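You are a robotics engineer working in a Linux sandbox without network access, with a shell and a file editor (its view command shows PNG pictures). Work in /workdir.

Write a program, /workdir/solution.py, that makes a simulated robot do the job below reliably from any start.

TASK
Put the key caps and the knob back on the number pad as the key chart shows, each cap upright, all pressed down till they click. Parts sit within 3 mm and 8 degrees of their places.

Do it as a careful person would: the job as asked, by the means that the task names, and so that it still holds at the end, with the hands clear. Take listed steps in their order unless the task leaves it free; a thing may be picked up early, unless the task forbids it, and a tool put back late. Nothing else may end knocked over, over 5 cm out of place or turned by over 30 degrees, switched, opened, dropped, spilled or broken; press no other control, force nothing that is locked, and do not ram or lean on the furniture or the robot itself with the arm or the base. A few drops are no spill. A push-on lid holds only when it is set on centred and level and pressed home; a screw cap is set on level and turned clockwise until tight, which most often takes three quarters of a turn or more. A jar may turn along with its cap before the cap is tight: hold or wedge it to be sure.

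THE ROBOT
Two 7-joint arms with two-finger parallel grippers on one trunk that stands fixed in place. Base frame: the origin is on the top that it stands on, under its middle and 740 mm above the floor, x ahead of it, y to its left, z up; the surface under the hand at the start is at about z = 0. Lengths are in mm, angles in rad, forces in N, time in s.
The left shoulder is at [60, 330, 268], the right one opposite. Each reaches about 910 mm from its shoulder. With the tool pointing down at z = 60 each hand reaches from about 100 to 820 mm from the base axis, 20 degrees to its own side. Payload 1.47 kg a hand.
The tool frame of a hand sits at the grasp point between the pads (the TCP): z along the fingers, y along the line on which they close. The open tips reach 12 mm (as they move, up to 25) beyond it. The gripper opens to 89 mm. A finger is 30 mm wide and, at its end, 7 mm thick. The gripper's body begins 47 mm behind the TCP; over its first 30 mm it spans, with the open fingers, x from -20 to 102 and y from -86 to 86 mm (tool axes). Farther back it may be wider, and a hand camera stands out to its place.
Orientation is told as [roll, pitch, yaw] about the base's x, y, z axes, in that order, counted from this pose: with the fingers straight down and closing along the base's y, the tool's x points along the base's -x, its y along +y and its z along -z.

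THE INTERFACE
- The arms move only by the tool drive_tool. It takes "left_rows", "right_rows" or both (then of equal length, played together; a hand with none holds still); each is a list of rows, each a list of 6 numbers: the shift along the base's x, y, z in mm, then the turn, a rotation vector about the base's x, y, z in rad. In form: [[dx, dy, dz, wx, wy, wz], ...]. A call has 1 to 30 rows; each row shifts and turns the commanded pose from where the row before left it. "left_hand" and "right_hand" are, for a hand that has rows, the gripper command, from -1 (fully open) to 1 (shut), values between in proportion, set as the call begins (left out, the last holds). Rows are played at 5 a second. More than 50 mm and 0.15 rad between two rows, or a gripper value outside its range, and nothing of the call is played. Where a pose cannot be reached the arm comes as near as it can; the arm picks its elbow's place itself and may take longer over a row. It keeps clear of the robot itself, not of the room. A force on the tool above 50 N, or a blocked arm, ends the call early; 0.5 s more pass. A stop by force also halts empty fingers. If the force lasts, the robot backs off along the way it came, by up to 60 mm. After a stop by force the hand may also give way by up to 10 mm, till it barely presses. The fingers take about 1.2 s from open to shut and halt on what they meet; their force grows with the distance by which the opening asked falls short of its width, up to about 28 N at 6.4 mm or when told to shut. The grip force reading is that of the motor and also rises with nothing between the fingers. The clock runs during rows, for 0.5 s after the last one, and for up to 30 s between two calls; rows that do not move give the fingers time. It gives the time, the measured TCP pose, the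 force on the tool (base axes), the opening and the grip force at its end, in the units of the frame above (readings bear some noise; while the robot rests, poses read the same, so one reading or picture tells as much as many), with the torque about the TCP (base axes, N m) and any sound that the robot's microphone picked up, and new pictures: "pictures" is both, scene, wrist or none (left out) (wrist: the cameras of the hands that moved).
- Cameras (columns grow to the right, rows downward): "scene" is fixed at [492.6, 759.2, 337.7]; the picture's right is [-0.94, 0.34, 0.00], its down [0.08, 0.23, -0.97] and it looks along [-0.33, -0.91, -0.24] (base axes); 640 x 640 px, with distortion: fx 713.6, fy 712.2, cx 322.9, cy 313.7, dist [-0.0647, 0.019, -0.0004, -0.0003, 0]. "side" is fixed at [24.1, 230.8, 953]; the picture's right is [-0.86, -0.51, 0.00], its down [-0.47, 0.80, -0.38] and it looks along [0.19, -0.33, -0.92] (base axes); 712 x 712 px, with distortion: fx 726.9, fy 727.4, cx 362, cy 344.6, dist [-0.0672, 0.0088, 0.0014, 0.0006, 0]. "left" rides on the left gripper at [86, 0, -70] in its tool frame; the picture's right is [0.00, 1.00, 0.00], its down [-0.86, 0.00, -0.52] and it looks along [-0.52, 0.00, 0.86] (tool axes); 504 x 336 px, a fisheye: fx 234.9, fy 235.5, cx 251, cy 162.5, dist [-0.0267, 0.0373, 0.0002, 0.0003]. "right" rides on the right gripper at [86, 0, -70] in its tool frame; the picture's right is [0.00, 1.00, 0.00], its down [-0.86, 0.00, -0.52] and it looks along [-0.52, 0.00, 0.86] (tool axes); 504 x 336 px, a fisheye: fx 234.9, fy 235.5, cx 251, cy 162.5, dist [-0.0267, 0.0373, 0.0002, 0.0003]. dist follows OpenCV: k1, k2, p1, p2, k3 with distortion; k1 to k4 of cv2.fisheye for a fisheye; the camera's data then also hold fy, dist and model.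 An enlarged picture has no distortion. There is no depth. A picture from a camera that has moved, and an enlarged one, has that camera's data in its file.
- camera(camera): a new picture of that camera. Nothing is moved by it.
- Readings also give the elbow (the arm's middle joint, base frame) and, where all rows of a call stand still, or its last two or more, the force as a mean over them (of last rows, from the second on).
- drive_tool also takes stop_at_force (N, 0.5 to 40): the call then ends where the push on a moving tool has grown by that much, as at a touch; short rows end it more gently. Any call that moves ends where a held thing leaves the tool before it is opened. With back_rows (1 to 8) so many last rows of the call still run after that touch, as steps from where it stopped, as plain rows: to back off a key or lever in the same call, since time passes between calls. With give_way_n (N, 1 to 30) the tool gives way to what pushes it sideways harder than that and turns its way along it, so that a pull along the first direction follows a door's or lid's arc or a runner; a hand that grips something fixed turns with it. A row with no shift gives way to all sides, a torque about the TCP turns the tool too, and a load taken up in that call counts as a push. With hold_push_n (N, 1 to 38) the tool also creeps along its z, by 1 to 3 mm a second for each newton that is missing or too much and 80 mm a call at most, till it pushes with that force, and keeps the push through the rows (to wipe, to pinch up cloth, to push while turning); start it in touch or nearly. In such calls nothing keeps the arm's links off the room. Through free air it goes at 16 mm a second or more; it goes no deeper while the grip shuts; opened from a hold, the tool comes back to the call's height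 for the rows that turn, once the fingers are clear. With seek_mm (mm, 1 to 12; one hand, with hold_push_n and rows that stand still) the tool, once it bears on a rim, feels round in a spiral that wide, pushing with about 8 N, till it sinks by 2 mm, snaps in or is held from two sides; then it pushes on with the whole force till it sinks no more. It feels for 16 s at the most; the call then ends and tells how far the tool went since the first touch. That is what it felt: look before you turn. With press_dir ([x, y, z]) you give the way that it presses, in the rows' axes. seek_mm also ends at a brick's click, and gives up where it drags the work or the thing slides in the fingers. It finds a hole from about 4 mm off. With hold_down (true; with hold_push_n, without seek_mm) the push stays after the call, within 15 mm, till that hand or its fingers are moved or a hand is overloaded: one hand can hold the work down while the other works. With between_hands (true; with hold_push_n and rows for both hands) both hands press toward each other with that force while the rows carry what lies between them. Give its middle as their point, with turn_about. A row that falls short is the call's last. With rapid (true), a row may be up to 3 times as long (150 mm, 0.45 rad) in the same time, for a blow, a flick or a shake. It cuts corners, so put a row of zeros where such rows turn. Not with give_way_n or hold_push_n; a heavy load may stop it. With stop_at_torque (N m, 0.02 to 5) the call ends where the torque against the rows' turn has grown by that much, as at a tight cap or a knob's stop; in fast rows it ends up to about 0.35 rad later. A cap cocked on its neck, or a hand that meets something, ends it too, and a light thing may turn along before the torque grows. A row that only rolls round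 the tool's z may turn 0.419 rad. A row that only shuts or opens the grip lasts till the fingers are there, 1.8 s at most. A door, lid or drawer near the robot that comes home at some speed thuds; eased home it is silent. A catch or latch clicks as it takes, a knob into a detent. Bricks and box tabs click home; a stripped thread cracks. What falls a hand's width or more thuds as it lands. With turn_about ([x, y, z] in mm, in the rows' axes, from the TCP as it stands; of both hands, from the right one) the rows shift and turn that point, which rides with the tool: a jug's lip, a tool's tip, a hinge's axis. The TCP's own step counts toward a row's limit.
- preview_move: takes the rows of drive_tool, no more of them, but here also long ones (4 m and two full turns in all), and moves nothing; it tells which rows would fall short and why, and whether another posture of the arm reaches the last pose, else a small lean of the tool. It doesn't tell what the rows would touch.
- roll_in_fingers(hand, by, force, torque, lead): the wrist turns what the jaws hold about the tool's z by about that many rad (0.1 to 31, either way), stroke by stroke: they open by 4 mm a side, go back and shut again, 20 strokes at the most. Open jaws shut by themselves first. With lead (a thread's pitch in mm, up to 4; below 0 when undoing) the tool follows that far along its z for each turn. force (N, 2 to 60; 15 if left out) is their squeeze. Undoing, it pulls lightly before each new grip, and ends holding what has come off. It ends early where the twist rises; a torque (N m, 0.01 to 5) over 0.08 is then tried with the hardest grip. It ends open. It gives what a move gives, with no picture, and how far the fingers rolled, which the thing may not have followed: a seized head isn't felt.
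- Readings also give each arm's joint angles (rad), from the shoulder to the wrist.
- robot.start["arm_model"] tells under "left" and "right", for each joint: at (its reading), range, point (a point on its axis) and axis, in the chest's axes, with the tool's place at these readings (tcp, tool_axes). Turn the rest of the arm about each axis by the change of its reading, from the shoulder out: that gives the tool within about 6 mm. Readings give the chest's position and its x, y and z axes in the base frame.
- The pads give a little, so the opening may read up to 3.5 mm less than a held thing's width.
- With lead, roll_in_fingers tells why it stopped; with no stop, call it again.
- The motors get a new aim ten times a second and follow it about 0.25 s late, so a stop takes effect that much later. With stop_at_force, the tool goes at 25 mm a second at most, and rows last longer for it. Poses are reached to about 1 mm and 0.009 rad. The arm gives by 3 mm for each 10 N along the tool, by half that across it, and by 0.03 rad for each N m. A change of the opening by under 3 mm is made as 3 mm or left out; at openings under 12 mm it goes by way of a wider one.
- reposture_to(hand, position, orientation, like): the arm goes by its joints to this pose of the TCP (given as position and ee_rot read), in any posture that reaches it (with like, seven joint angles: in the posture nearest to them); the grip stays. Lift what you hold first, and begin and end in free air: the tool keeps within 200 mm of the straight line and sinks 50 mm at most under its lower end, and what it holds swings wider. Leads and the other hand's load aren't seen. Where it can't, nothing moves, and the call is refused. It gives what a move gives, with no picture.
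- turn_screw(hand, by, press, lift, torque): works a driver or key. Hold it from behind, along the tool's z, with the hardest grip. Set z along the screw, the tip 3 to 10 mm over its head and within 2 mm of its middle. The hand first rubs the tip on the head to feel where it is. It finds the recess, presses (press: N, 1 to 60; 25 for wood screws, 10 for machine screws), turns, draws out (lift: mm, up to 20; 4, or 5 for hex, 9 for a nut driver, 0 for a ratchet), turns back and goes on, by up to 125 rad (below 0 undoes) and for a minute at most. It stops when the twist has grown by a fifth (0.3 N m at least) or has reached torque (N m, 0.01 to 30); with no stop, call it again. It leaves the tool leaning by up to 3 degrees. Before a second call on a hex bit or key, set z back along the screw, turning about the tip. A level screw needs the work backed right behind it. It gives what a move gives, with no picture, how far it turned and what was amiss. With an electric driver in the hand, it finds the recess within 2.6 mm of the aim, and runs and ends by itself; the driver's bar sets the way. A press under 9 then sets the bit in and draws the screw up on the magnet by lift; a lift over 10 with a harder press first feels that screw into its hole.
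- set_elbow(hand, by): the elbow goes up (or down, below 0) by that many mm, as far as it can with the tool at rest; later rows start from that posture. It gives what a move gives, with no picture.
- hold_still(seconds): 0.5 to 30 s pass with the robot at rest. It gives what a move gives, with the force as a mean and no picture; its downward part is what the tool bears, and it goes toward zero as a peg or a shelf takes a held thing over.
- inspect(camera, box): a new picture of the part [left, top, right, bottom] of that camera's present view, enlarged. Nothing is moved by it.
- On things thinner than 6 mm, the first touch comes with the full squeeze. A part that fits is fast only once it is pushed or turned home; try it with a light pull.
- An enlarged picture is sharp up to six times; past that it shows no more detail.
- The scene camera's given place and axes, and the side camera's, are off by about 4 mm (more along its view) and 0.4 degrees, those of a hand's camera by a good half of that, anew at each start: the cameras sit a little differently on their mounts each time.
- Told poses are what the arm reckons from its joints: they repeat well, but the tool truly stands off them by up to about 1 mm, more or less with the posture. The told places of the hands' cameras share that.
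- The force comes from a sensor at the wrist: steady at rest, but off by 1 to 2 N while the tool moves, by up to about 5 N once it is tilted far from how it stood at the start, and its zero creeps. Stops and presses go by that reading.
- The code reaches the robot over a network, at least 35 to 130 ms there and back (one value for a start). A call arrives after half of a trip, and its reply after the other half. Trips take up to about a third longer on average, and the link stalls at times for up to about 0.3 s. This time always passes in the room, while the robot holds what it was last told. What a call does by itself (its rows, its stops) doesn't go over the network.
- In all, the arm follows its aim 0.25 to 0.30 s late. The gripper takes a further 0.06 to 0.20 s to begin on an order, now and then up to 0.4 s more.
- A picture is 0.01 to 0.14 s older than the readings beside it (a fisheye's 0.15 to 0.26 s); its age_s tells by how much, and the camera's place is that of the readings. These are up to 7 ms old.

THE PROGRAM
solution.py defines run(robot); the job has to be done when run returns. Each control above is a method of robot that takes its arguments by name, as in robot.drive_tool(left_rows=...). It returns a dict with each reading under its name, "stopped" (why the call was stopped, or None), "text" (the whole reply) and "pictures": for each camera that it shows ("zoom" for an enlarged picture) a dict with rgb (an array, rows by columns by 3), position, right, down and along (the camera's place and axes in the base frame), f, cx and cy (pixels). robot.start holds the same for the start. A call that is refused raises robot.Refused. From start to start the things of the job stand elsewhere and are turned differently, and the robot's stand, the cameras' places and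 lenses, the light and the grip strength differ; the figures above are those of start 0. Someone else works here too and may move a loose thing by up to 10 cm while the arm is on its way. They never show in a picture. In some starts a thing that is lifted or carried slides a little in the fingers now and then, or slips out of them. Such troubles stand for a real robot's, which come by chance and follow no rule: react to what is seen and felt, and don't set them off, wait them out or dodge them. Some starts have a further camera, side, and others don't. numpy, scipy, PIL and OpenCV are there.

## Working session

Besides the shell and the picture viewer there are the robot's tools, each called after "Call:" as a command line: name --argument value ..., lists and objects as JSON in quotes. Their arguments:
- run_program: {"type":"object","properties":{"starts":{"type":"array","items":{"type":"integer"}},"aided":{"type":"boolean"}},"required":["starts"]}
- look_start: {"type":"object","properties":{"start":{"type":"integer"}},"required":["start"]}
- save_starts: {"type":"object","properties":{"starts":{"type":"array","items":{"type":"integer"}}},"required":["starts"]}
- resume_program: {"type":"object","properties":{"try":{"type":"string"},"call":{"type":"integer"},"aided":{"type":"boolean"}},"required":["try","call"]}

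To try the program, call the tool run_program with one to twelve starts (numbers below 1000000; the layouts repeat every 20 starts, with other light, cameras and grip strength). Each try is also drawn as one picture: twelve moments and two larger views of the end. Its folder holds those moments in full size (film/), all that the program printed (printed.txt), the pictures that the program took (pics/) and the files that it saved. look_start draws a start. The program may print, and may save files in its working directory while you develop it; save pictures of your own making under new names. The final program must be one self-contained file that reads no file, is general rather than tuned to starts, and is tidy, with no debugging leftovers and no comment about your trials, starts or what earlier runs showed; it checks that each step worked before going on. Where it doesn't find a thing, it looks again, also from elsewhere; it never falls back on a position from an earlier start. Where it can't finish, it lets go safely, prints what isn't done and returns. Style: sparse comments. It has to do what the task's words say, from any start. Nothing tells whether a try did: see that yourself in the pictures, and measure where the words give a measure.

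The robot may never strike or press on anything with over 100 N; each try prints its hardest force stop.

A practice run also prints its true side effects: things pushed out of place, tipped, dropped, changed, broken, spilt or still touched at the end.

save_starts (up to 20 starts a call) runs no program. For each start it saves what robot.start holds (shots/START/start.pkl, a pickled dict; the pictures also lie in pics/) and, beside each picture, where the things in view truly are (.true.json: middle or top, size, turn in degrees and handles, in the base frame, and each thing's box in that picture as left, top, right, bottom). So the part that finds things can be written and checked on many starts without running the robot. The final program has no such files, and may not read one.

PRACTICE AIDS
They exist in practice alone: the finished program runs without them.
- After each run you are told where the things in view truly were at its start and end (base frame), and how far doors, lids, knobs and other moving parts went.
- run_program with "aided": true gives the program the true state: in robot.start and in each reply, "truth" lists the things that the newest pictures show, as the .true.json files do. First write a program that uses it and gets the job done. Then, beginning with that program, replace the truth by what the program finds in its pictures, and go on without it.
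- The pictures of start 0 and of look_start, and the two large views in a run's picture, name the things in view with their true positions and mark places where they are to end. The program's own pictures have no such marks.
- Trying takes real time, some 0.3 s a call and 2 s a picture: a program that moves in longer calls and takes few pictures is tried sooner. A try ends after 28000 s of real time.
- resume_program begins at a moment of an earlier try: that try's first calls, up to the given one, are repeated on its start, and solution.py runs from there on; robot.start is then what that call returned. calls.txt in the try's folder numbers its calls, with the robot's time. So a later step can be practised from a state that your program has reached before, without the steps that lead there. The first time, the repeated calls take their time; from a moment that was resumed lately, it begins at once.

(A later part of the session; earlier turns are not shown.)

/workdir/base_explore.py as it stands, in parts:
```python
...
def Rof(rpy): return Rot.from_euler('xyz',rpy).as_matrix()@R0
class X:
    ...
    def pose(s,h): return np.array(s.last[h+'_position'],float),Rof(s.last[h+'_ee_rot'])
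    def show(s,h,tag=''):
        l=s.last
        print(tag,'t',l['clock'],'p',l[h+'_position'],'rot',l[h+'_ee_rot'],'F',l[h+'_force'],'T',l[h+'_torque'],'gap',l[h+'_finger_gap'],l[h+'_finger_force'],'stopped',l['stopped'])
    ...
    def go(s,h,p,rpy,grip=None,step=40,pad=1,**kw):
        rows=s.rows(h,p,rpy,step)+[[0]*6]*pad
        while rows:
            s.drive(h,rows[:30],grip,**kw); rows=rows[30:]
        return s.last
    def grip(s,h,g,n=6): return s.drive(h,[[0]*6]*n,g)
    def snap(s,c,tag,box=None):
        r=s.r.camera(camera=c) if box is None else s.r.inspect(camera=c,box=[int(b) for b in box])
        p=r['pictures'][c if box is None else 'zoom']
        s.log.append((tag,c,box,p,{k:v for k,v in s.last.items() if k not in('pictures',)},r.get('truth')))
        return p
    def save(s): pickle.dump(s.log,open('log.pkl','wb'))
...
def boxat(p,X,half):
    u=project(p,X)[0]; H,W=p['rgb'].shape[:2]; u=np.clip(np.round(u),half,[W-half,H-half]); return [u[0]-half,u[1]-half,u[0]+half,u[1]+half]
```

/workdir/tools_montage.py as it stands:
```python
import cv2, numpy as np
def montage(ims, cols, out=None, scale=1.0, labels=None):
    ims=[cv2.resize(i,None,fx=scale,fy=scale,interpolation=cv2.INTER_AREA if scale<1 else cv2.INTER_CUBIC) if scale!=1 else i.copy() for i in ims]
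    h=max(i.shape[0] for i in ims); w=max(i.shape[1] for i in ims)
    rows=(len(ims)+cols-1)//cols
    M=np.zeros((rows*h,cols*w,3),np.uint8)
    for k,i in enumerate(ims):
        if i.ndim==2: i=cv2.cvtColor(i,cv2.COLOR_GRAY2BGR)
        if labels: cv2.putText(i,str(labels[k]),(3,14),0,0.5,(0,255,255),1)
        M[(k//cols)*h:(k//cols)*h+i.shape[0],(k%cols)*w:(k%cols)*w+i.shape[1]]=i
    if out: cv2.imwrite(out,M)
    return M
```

```bash
cd /workdir; ls runs/004*/ runs/004*/pics; cat runs/004*/printed.txt; cat runs/004*/calls.txt | head -20
```

```text
runs/004_start0/:
calls.txt
film
film.png
log.pkl
pics
printed.txt
solution.py

runs/004_start0/pics:
000_left.json
000_left.png
000_right.json
000_right.png
000_scene.json
000_scene.png
000_side.json
000_side.png
003_right.json
003_right.png
006_right.json
006_right.png
007_zoom.json
007_zoom.png
008_zoom.json
008_zoom.png
009_zoom.json
009_zoom.png
011_right.json
011_right.png
012_zoom.json
012_zoom.png
015_right.json
015_right.png
017_zoom.json
017_zoom.png
018_scene.json
018_scene.png
019_zoom.json
019_zoom.png
022_zoom.json
022_zoom.png
023_zoom.json
023_zoom.png
030_zoom.json
030_zoom.png
031_zoom.json
031_zoom.png
039_zoom.json
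039_zoom.png
040_zoom.json
040_zoom.png
047_zoom.json
047_zoom.png
048_zoom.json
048_zoom.png
 t 1.8 p [349.6, 300.1, 299.5] rot [0.0, 0.0, 0.0] F [-0.1, 0.0, 0.1] T [0.02, -0.03, 0.01] gap 88.7 0.1 stopped None
 t 3.8 p [329.8, 1.0, 260.4] rot [-0.002, -0.002, 0.0] F [-0.1, -0.5, 0.2] T [0.06, -0.02, 0.0] gap 88.7 0.0 stopped None
clock: 3.8
left_position: [349.8, 299.9, 299.5]
left_ee_rot: [0.0, 0.0, 0.0]
left_force: [-0.1, -0.1, 0.1]
left_torque: [0.04, -0.02, 0.0]
left_finger_gap: 88.7
left_finger_force: 0.1
left_joint angles: [0.546, -0.695, -0.323, 2.4, -0.208, 1.414, -2.813]
left_elbow: [-59.0, 421.8, 525.0]
right_position: [329.8, 1.0, 260.4]
right_ee_rot: [-0.002, -0.002, 0.0]
right_force: [-0.1, -0.5, 0.2]
right_torque: [0.06, -0.02, 0.0]
right_finger_gap: 88.7
right_finger_force: 0.0
right_joint angles: [1.587, -0.206, -0.649, 2.119, -0.134, 1.19, -2.143]
right_elbow: [92.0, -348.0, 563.0]
right joints allow a turn about the tool's z of: [5.236, -1.571]
chest position: [-0.2, -0.1, 268.1]
chest axes: [[1.0, 0.0, 0.0], [0.0, 1.0, 0.0], [0.0, 0.0, 1.0]]
 t 5.7 p [329.9, -1.4, 89.5] rot [0.0, 0.0, 0.0] F [0.0, -0.4, 0.3] T [0.06, 0.0, 0.0] gap 88.7 0.0 stopped None
{'position': array([ 2.438e+02, -1.000e-01,  1.600e+02]), 'right': array([-1.0e-04,  1.0e+00,  1.3e-03]), 'down': array([ 8.548e-01, -6.000e-04,  5.189e-01]), 'along': array([ 0.5189,  0.0011, -0.8548]), 'f': 406.8, 'cx': 243.7, 'cy': 383.0, 'age_s': 0.194, 'rgb': (504, 504, 3)}
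{'position': array([ 2.438e+02, -2.000e-01,  1.600e+02]), 'right': array([-1.0e-04,  1.0e+00,  1.4e-03]), 'down': array([ 8.548e-01, -6.000e-04,  5.189e-01]), 'along': array([ 0.5189,  0.0012, -0.8548]), 'f': 1880.1, 'cx': 583.7, 'cy': 290.0, 'age_s': 0.184, 'rgb': (504, 504, 3)}
{'position': array([ 2.438e+02, -2.000e-01,  1.600e+02]), 'right': array([-1.0e-04,  1.0e+00,  1.5e-03]), 'down': array([ 8.548e-01, -7.000e-04,  5.189e-01]), 'along': array([ 0.5189,  0.0013, -0.8548]), 'f': 306.2, 'cx': 254.0, 'cy': 354.4, 'age_s': 0.184, 'rgb': (504, 504, 3)}
 t 7.7 p [359.5, 0.5, 110.7] rot [0.007, 0.543, 0.005] F [0.0, -0.1, 0.0] T [-0.04, 0.07, -0.02] gap 44.8 0.0 stopped None
 t 9.4 p [300.7, -129.6, 119.1] rot [0.0, -0.002, -0.002] F [-0.2, -0.3, 0.0] T [0.04, -0.02, 0.0] gap 44.8 0.0 stopped None
 t 10.7 p [249.4, -130.8, 60.2] rot [-0.003, 0.0, -0.001] F [0.1, -0.3, 0.0] T [0.04, 0.02, 0.0] gap 44.8 0.1 stopped None
 t 12.2 p [290.2, -129.3, 49.9] rot [-0.002, 0.0, -0.001] F [-0.2, 0.1, 0.1] T [-0.02, -0.02, 0.01] gap 44.8 0.1 stopped None
grip 0 t 14.1 p [290.3, -129.1, 50.2] rot [-0.002, 0.0, -0.001] F [-0.1, -0.1, 0.0] T [0.01, -0.01, 0.0] gap 44.8 0.0 stopped None
touch t 17.6 p [290.5, -130.1, 23.4] rot [0.003, 0.0, 0.0] F [-0.1, -0.2, 0.6] T [0.03, -0.03, 0.01] gap 44.8 0.1 stopped stopped in row 9 (right hand): the force on the tool changed by as much as was asked; the commanded pose now lies on the row's line, as far along as the tool got
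about the tool's z of: [5.411, -1.396]
chest position: [-0.2, -0.1, 268.1]
chest axes: [[1.0, 0.0, 0.0], [0.0, 1.0, 0.0], [0.0, 0.0, 1.0]]
stopped in row 9 (right hand): the force on the tool changed by as much as was asked; the commanded pose now lies on the row's line, as far along as the tool got
rest t 18.8 p [290.4, -130.2, 23.4] rot [0.003, 0.0, 0.0] F [0.0, -0.2, 0.4] T [0.03, 0.0, 0.01] gap 44.8 0.1 stopped None
 t 19.8 p [289.6, -130.2, 50.2] rot [0.003, 0.0, 0.0] F [-0.1, -0.2, -0.3] T [0.02, -0.01, 0.0] gap 44.8 0.0 stopped None
grip 0.4 t 21.9 p [289.6, -130.2, 50.1] rot [0.003, 0.0, 0.0] F [-0.1, -0.2, -0.3] T [0.03, -0.01, 0.0] gap 26.8 0.1 stopped None
touch t 25.3 p [290.4, -130.0, 24.7] rot [-0.005, 0.001, 0.0] F [0.1, -0.2, 0.4] T [0.02, 0.0, 0.0] gap 26.8 0.0 stopped stopped in row 8 (right hand): the force on the tool changed by as much as was asked; the commanded pose now lies on the row's line, as far along as the tool got
about the tool's z of: [5.411, -1.396]
chest position: [-0.2, -0.1, 268.1]
chest axes: [[1.0, 0.0, 0.0], [0.0, 1.0, 0.0], [0.0, 0.0, 1.0]]
stopped in row 8 (right hand): the force on the tool changed by as much as was asked; the commanded pose now lies on the row's line, as far along as the tool got
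rest t 26.5 p [290.4, -130.1, 24.7] rot [-0.005, 0.001, 0.0] F [-0.1, -0.1, 0.2] T [0.03, -0.01, 0.01] gap 26.8 0.0 stopped None
 t 27.5 p [289.7, -130.0, 49.9] rot [0.003, -0.002, 0.0] F [0.1, -0.2, -0.3] T [0.03, 0.01, 0.0] gap 26.8 0.0 stopped None
grip 0.6 t 29.5 p [289.7, -129.9, 49.8] rot [0.003, 0.0, 0.0] F [-0.2, -0.2, -0.3] T [0.02, -0.03, 0.01] gap 17.6 0.1 stopped None
touch t 32.9 p [290.0, -129.4, 25.0] rot [0.002, 0.0, 0.0] F [0.1, -0.1, 0.7] T [0.02, 0.01, 0.0] gap 17.6 0.0 stopped stopped in row 8 (right hand): the force on the tool changed by as much as was asked; the commanded pose now lies on the row's line, as far along as the tool got
about the tool's z of: [5.411, -1.396]
chest position: [-0.2, -0.1, 268.1]
chest axes: [[1.0, 0.0, 0.0], [0.0, 1.0, 0.0], [0.0, 0.0, 1.0]]
stopped in row 8 (right hand): the force on the tool changed by as much as was asked; the commanded pose now lies on the row's line, as far along as the tool got
rest t 34.1 p [289.9, -129.5, 25.0] rot [0.003, 0.0, 0.0] F [-0.1, -0.1, 0.5] T [0.02, 0.0, 0.0] gap 17.6 0.0 stopped None
 t 35.1 p [289.7, -130.5, 49.7] rot [-0.005, 0.002, 0.002] F [0.1, -0.3, 0.2] T [0.03, 0.02, 0.0] gap 17.6 0.0 stopped None
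grip 1 t 37.3 p [289.8, -130.5, 49.6] rot [-0.005, 0.002, 0.002] F [0.0, -0.3, 0.3] T [0.04, 0.01, 0.0] gap 0.0 22.5 stopped None
touch t 40.7 p [290.3, -130.0, 24.3] rot [0.003, -0.002, 0.002] F [0.0, 0.2, 0.5] T [0.01, 0.0, 0.0] gap 0.0 22.3 stopped stopped in row 8 (right hand): the force on the tool changed by as much as was asked; the commanded pose now lies on the row's line, as far along as the tool got
about the tool's z of: [5.411, -1.396]
chest position: [-0.2, -0.1, 268.1]
chest axes: [[1.0, 0.0, 0.0], [0.0, 1.0, 0.0], [0.0, 0.0, 1.0]]
stopped in row 8 (right hand): the force on the tool changed by as much as was asked; the commanded pose now lies on the row's line, as far along as the tool got
rest t 41.9 p [290.3, -130.1, 24.3] rot [0.003, -0.002, 0.002] F [-0.1, -0.3, 0.0] T [0.04, 0.0, 0.0] gap 0.0 23.2 stopped None
 t 42.9 p [290.4, -130.1, 49.5] rot [-0.002, 0.0, -0.007] F [-0.2, -0.2, 0.0] T [0.03, -0.04, 0.0] gap 0.0 22.5 stopped None
1 1.8 s drive_tool
2 3.8 s drive_tool
3 3.9 s camera
4 5.7 s drive_tool
5 5.8 s camera
6 5.8 s inspect
7 5.9 s inspect
8 6.0 s inspect
9 7.7 s drive_tool
10 7.7 s camera
11 7.8 s inspect
12 9.4 s drive_tool
13 10.7 s drive_tool
14 10.7 s camera
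15 10.8 s inspect
16 10.9 s camera
17 11.0 s inspect
18 12.2 s drive_tool
19 14.1 s drive_tool
20 14.1 s inspect
```

```bash
cd /workdir; python3 -c "
from tools_montage import *
import pickle
L=pickle.load(open('runs/004_start0/log.pkl','rb'))
ims=[l[3]['rgb'][...,::-1].copy() for l in L]; lab=[l[0] for l in L]
montage(ims[:9],3,'tmp/a.png',labels=lab[:9])
montage([cv2.resize(i,(504,504)) for i in ims[10:]],3,'tmp/b.png',labels=lab[10:])
"
```

```text
(no output)
```

View /workdir/tmp/a.png

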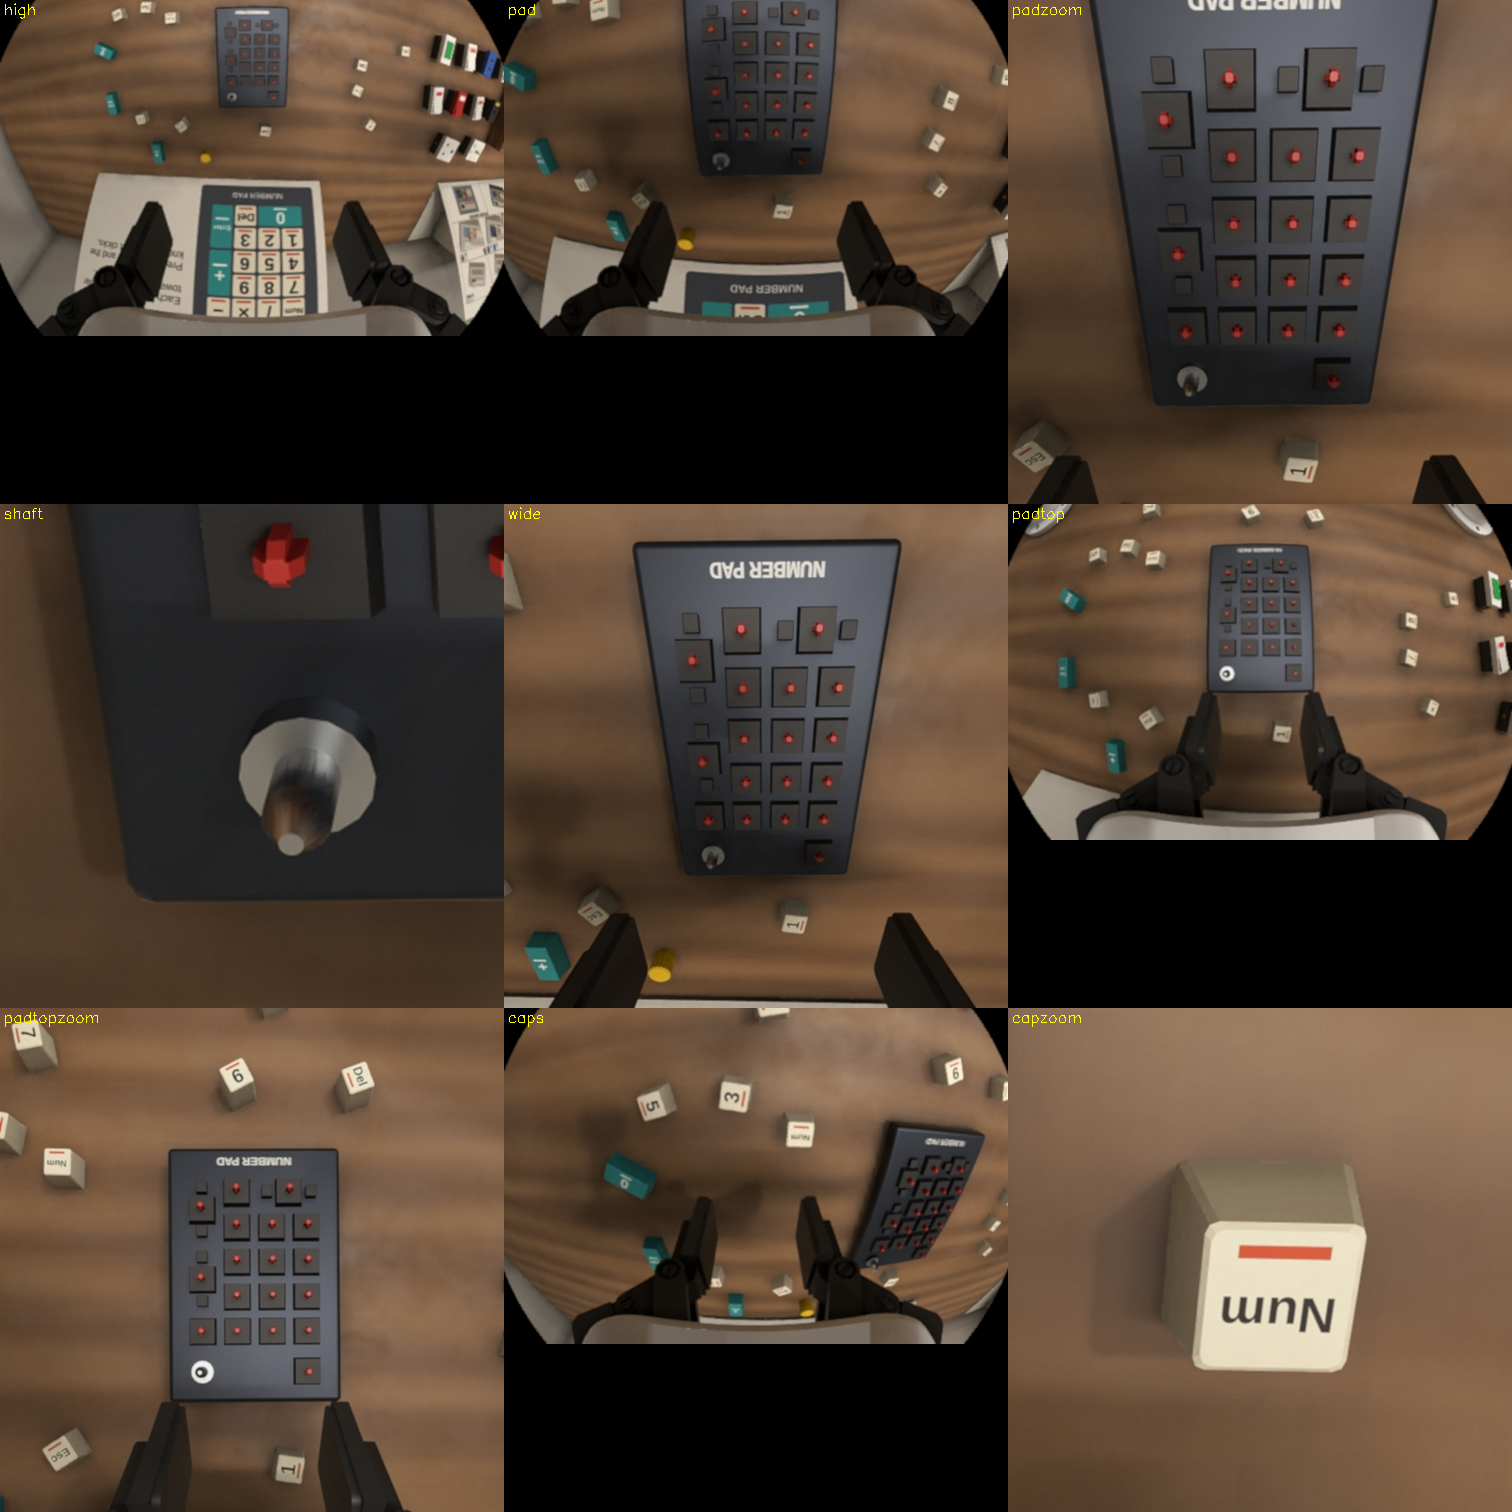

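View /workdir/tmp/b.png

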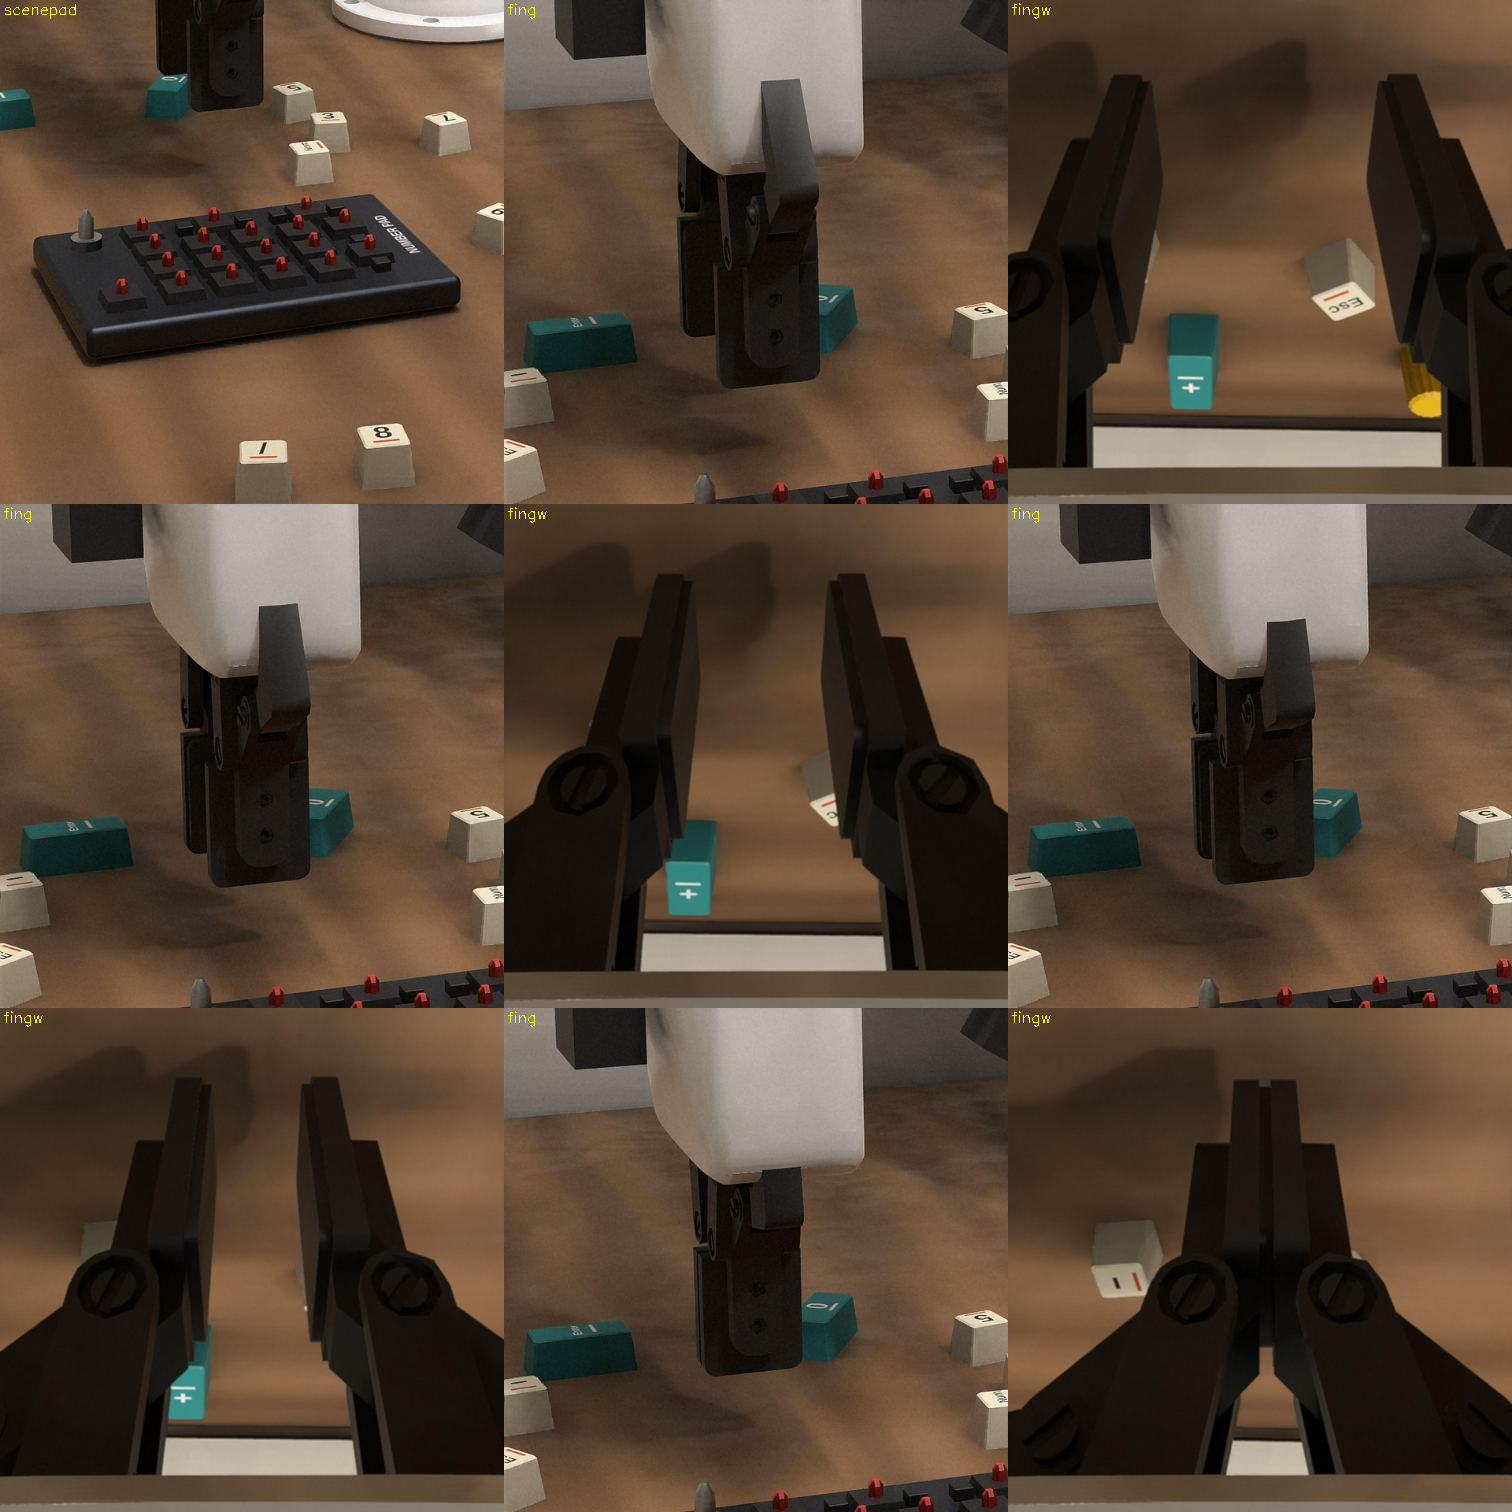

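```bash
cd /workdir; cat base_explore.py > solution.py; cat >> solution.py <<'E'
def campose(h,target,dist,yaw,pitch):
    R=Rof([0,pitch,yaw]); along=R@np.array([-0.519,0,0.8548])
    c=np.array(target)-along*dist
    return c-R@np.array([86,0,-70.])
def run(robot):
    x=X(robot)
    h='right'
    x.go('left',[350,330,300],[0,0,0])
    x.go(h,[330,0,260],[0,0,0],grip=-1)
    pad=np.array([274,2,20.])
    for yaw,pitch,d in [(0,0.3,200),(0,0,200),(0.9,0.0,200),(0.9,0.4,190),(1.57,0.2,190),(1.57,-0.3,230),(0.5,-0.2,220),(-0.8,0.1,200)]:
        p=campose(h,pad,d,yaw,pitch)
        x.go(h,p,[0,pitch,yaw],pad=3); x.show(h)
        pic=x.snap(h,'full')
        x.snap(h,'pad',boxat(pic,pad,105))
        x.snap(h,'padfar',boxat(pic,pad+[35,-10,0],45))
        x.snap(h,'padnear',boxat(pic,pad+[-35,-10,0],45))
    x.go(h,[212,-107,120],[0,0,0],grip=0.3)
    x.go(h,[240,-107,60],[0,0,0],pad=3); x.show(h)
    pic=x.snap(h,'full'); x.snap(h,'cap',boxat(pic,[212,-107,7],42))
    x.go(h,[212,-107,60],[0,0,0],pad=3); x.show(h)
    for z in [37.5,36,34,31,28,26]:
        x.go(h,[212,-107,z],[0,0,0],pad=3); x.show(h,'at')
        x.grip(h,0.75); x.show(h,'grip')
        x.snap(h,'held%s'%z,[209,170,293,254])
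        x.grip(h,0.3)
    x.go(h,[212,-107,33],[0,0,0],pad=3); x.grip(h,1); x.show(h,'grip')
    x.go(h,[212,-107,100],[0,0,0],pad=3); x.show(h,'up')
    x.snap(h,'heldup',[209,170,293,254])
    x.go(h,[280,-60,200],[1.3,0,0],pad=3); x.show(h,'up')
    s=x.snap('scene','scene')
    c=np.array(x.pose(h)[0])+x.pose(h)[1][:,2]*26
    x.snap('scene','under',boxat(s,c,30))
    x.go('left',[230,130,230],[0,0,-1.57],pad=3); x.show('left')
    s=x.snap('left','l')
    x.snap('left','under',boxat(s,c,30))
    x.save()
E
```

```text
(no output)
```

Call:
run_program --starts '[0]'

```text
start 0: the program ran to its end; ended at 80 s after 81 calls; force stops 0; side effects: np key num is still touched; pressed on wall left with the arm or base; picture: runs/005_start0/film.png
truly, at the start (base frame, mm): number pad middle [274.0, 2.0, 15.0], turned -90.0 degrees; volume knob middle [426.0, -72.0, 9.0], turned 124.0 degrees; key cap middle [373.0, -105.0, 7.0], turned -57.0 degrees; key cap middle [212.0, -107.0, 7.0], turned -91.0 degrees; key cap middle [313.0, 157.0, 7.0], turned 164.0 degrees; key cap middle [367.0, 191.0, 7.0], turned -114.0 degrees; key cap middle [358.0, -172.0, 7.0], turned -174.0 degrees; key cap middle [142.0, -123.0, 7.0], turned 11.0 degrees; key cap middle [275.0, 159.0, 7.0], turned 172.0 degrees; key cap middle [164.0, -8.0, 7.0], turned -62.0 degrees; long key cap middle [419.0, -154.0, 7.0], turned -93.0 degrees; key cap middle [76.0, 69.0, 7.0], turned 100.0 degrees; key cap middle [194.0, -188.0, 7.0], turned 11.0 degrees; key cap middle [241.0, 233.0, 7.0], turned -177.0 degrees; key cap middle [382.0, 22.0, 7.0], turned 172.0 degrees; key cap middle [109.0, 12.0, 7.0], turned -156.0 degrees
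truly, at the end (base frame, mm): number pad middle [274.0, 2.0, 15.0], turned -90.0 degrees; volume knob middle [426.0, -72.0, 9.0], turned 124.0 degrees; key cap middle [373.0, -105.0, 7.0], turned -57.0 degrees; key cap middle [214.0, -92.0, 77.0], turned -90.0 degrees; key cap middle [313.0, 157.0, 7.0], turned 164.0 degrees; key cap middle [367.0, 191.0, 7.0], turned -114.0 degrees; key cap middle [358.0, -172.0, 7.0], turned -174.0 degrees; key cap middle [142.0, -123.0, 7.0], turned 11.0 degrees; key cap middle [275.0, 159.0, 7.0], turned 172.0 degrees; key cap middle [164.0, -8.0, 7.0], turned -62.0 degrees; long key cap middle [419.0, -154.0, 7.0], turned -93.0 degrees; key cap middle [76.0, 69.0, 7.0], turned 100.0 degrees; key cap middle [194.0, -188.0, 7.0], turned 11.0 degrees; key cap middle [241.0, 233.0, 7.0], turned -177.0 degrees; key cap middle [382.0, 22.0, 7.0], turned 172.0 degrees; key cap middle [109.0, 12.0, 7.0], turned -156.0 degrees
 [-0.3, -0.1, 0.0] T [0.0, -0.03, -0.01] gap 88.7 0.1 stopped None
 t 30.3 p [239.8, -107.6, 59.9] rot [-0.005, -0.002, 0.003] F [-0.2, -0.5, 0.0] T [0.06, -0.03, 0.0] gap 30.4 0.1 stopped None
 t 31.9 p [212.5, -107.0, 59.7] rot [0.007, 0.003, -0.006] F [0.0, -0.2, 0.0] T [0.02, 0.0, 0.0] gap 30.4 0.1 stopped None
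at t 33.3 p [211.4, -106.9, 37.8] rot [-0.004, -0.002, 0.003] F [-0.1, -0.1, 0.4] T [0.0, -0.02, 0.0] gap 30.4 0.0 stopped None
grip t 35.5 p [211.6, -106.5, 38.7] rot [-0.004, -0.002, 0.003] F [-0.2, -1.2, 3.4] T [0.07, -0.03, -0.01] gap 11.2 0.1 stopped None
at t 39.2 p [211.6, -106.7, 36.4] rot [-0.004, -0.002, 0.003] F [-0.2, 0.0, 0.2] T [-0.01, -0.03, 0.0] gap 31.1 0.1 stopped None
grip t 41.4 p [211.6, -106.7, 36.3] rot [-0.004, -0.002, 0.003] F [-0.1, 0.0, 0.1] T [-0.01, -0.01, 0.0] gap 14.4 16.3 stopped None
at t 45.5 p [212.7, -106.8, 34.1] rot [0.0, 0.007, -0.005] F [0.1, -0.1, 0.0] T [0.01, 0.02, 0.0] gap 30.8 0.1 stopped None
grip t 47.9 p [212.7, -106.8, 34.1] rot [0.009, 0.004, -0.005] F [0.0, -0.2, -0.2] T [0.02, 0.01, 0.0] gap 15.1 17.4 stopped None
at t 51.6 p [211.5, -107.5, 30.6] rot [-0.002, -0.002, 0.004] F [-0.3, 0.1, 0.3] T [-0.02, -0.04, 0.0] gap 31.1 0.1 stopped None
grip t 54.0 p [211.5, -107.5, 30.5] rot [-0.002, -0.002, 0.004] F [-0.2, -0.1, 0.3] T [0.0, -0.02, 0.0] gap 16.0 17.6 stopped None
at t 57.6 p [212.1, -106.3, 28.1] rot [-0.002, -0.001, -0.005] F [-0.1, -0.1, 0.1] T [0.01, -0.01, 0.0] gap 30.8 0.1 stopped None
grip t 60.0 p [212.1, -106.3, 28.0] rot [-0.002, -0.001, -0.005] F [-0.1, -0.1, 0.4] T [0.01, -0.01, 0.0] gap 16.4 20.9 stopped None
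at t 63.7 p [211.3, -107.7, 26.3] rot [-0.002, -0.002, 0.004] F [0.0, 0.0, 0.2] T [0.0, 0.0, 0.0] gap 30.8 0.0 stopped None
grip t 66.1 p [211.4, -107.7, 26.2] rot [-0.002, -0.002, 0.004] F [-0.2, 0.0, 0.1] T [-0.01, -0.03, 0.0] gap 16.7 20.5 stopped None
grip t 72.2 p [212.7, -107.1, 33.3] rot [0.0, 0.004, 0.0] F [0.0, 0.2, 0.2] T [-0.04, 0.01, 0.0] gap 15.1 28.3 stopped None
up t 73.8 p [211.8, -107.0, 100.3] rot [0.0, 0.004, -0.002] F [0.1, -0.1, 0.2] T [0.01, 0.03, 0.0] gap 15.1 27.9 stopped None
up t 76.0 p [214.2, -93.7, 103.3] rot [0.052, -0.002, 0.002] F [-0.1, -0.6, 0.3] T [0.08, -0.02, 0.01] gap 15.1 28.0 stopped stopped in row 2 (right hand): the arm was blocked (upper arm on something outside); the commanded pose is now the measured one
 t 79.9 p [229.8, 129.3, 230.3] rot [0.004, 0.002, -1.574] F [0.0, -0.1, 0.1] T [0.03, -0.01, 0.0] gap 88.7 0.0 stopped None
```

```bash
cd /workdir; cat runs/005*/printed.txt; python3 -c "
from tools_montage import *
import pickle
L=pickle.load(open('runs/005_start0/log.pkl','rb'))
ims=[l[3]['rgb'][...,::-1].copy() for l in L]; lab=[str(i)+l[0] for i,l in enumerate(L)]
k=[2,3,6,7,18,19,22,23,21]
montage([ims[i] for i in k],3,'tmp/a.png',labels=[lab[i] for i in k])
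k=[33,34,36,39,40,42,43,44]
montage([cv2.resize(ims[i],(504,504)) for i in k],3,'tmp/b.png',labels=[lab[i] for i in k])
"
```

```text
 t 5.6 p [287.4, 1.9, 121.7] rot [0.002, 0.3, -0.005] F [-0.2, 0.1, 0.0] T [-0.04, 0.01, -0.01] gap 88.7 0.1 stopped None
 t 7.8 p [256.0, 2.2, 120.7] rot [0.0, 0.0, 0.004] F [0.3, -0.2, -0.2] T [0.02, 0.04, 0.0] gap 88.7 0.0 stopped None
 t 10.8 p [263.2, -12.2, 121.0] rot [0.0, 0.0, 0.899] F [-0.1, -0.2, 0.2] T [0.03, -0.02, 0.0] gap 88.7 0.0 stopped None
 t 14.2 p [289.3, 21.7, 110.1] rot [0.004, 0.403, 0.903] F [0.1, 0.0, -0.1] T [-0.02, 0.06, -0.01] gap 88.7 0.0 stopped None
 t 16.8 p [273.8, 8.2, 113.2] rot [-0.003, 0.199, 1.571] F [0.0, 0.1, -0.1] T [-0.02, 0.0, 0.0] gap 88.7 0.0 stopped None
 t 19.3 p [269.3, -56.2, 127.0] rot [-0.004, -0.239, 1.587] F [0.1, -0.3, 0.0] T [0.03, 0.02, 0.01] gap 88.7 0.1 stopped stopped in row 5 (right hand): the arm was blocked (upper arm on something outside); the commanded pose is now the measured one
 t 22.5 p [229.0, -22.5, 130.4] rot [0.0, -0.204, 0.501] F [0.0, -0.4, 0.1] T [0.07, -0.03, 0.02] gap 88.7 0.2 stopped None
 t 26.3 p [268.8, 7.7, 122.1] rot [0.0, 0.1, -0.796] F [-0.3, -0.1, 0.0] T [0.0, -0.03, -0.01] gap 88.7 0.1 stopped None
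 t 30.3 p [239.8, -107.6, 59.9] rot [-0.005, -0.002, 0.003] F [-0.2, -0.5, 0.0] T [0.06, -0.03, 0.0] gap 30.4 0.1 stopped None
 t 31.9 p [212.5, -107.0, 59.7] rot [0.007, 0.003, -0.006] F [0.0, -0.2, 0.0] T [0.02, 0.0, 0.0] gap 30.4 0.1 stopped None
at t 33.3 p [211.4, -106.9, 37.8] rot [-0.004, -0.002, 0.003] F [-0.1, -0.1, 0.4] T [0.0, -0.02, 0.0] gap 30.4 0.0 stopped None
grip t 35.5 p [211.6, -106.5, 38.7] rot [-0.004, -0.002, 0.003] F [-0.2, -1.2, 3.4] T [0.07, -0.03, -0.01] gap 11.2 0.1 stopped None
at t 39.2 p [211.6, -106.7, 36.4] rot [-0.004, -0.002, 0.003] F [-0.2, 0.0, 0.2] T [-0.01, -0.03, 0.0] gap 31.1 0.1 stopped None
grip t 41.4 p [211.6, -106.7, 36.3] rot [-0.004, -0.002, 0.003] F [-0.1, 0.0, 0.1] T [-0.01, -0.01, 0.0] gap 14.4 16.3 stopped None
at t 45.5 p [212.7, -106.8, 34.1] rot [0.0, 0.007, -0.005] F [0.1, -0.1, 0.0] T [0.01, 0.02, 0.0] gap 30.8 0.1 stopped None
grip t 47.9 p [212.7, -106.8, 34.1] rot [0.009, 0.004, -0.005] F [0.0, -0.2, -0.2] T [0.02, 0.01, 0.0] gap 15.1 17.4 stopped None
at t 51.6 p [211.5, -107.5, 30.6] rot [-0.002, -0.002, 0.004] F [-0.3, 0.1, 0.3] T [-0.02, -0.04, 0.0] gap 31.1 0.1 stopped None
grip t 54.0 p [211.5, -107.5, 30.5] rot [-0.002, -0.002, 0.004] F [-0.2, -0.1, 0.3] T [0.0, -0.02, 0.0] gap 16.0 17.6 stopped None
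at t 57.6 p [212.1, -106.3, 28.1] rot [-0.002, -0.001, -0.005] F [-0.1, -0.1, 0.1] T [0.01, -0.01, 0.0] gap 30.8 0.1 stopped None
grip t 60.0 p [212.1, -106.3, 28.0] rot [-0.002, -0.001, -0.005] F [-0.1, -0.1, 0.4] T [0.01, -0.01, 0.0] gap 16.4 20.9 stopped None
at t 63.7 p [211.3, -107.7, 26.3] rot [-0.002, -0.002, 0.004] F [0.0, 0.0, 0.2] T [0.0, 0.0, 0.0] gap 30.8 0.0 stopped None
grip t 66.1 p [211.4, -107.7, 26.2] rot [-0.002, -0.002, 0.004] F [-0.2, 0.0, 0.1] T [-0.01, -0.03, 0.0] gap 16.7 20.5 stopped None
grip t 72.2 p [212.7, -107.1, 33.3] rot [0.0, 0.004, 0.0] F [0.0, 0.2, 0.2] T [-0.04, 0.01, 0.0] gap 15.1 28.3 stopped None
up t 73.8 p [211.8, -107.0, 100.3] rot [0.0, 0.004, -0.002] F [0.1, -0.1, 0.2] T [0.01, 0.03, 0.0] gap 15.1 27.9 stopped None
up t 76.0 p [214.2, -93.7, 103.3] rot [0.052, -0.002, 0.002] F [-0.1, -0.6, 0.3] T [0.08, -0.02, 0.01] gap 15.1 28.0 stopped stopped in row 2 (right hand): the arm was blocked (upper arm on something outside); the commanded pose is now the measured one
 t 79.9 p [229.8, 129.3, 230.3] rot [0.004, 0.002, -1.574] F [0.0, -0.1, 0.1] T [0.03, -0.01, 0.0] gap 88.7 0.0 stopped None
```

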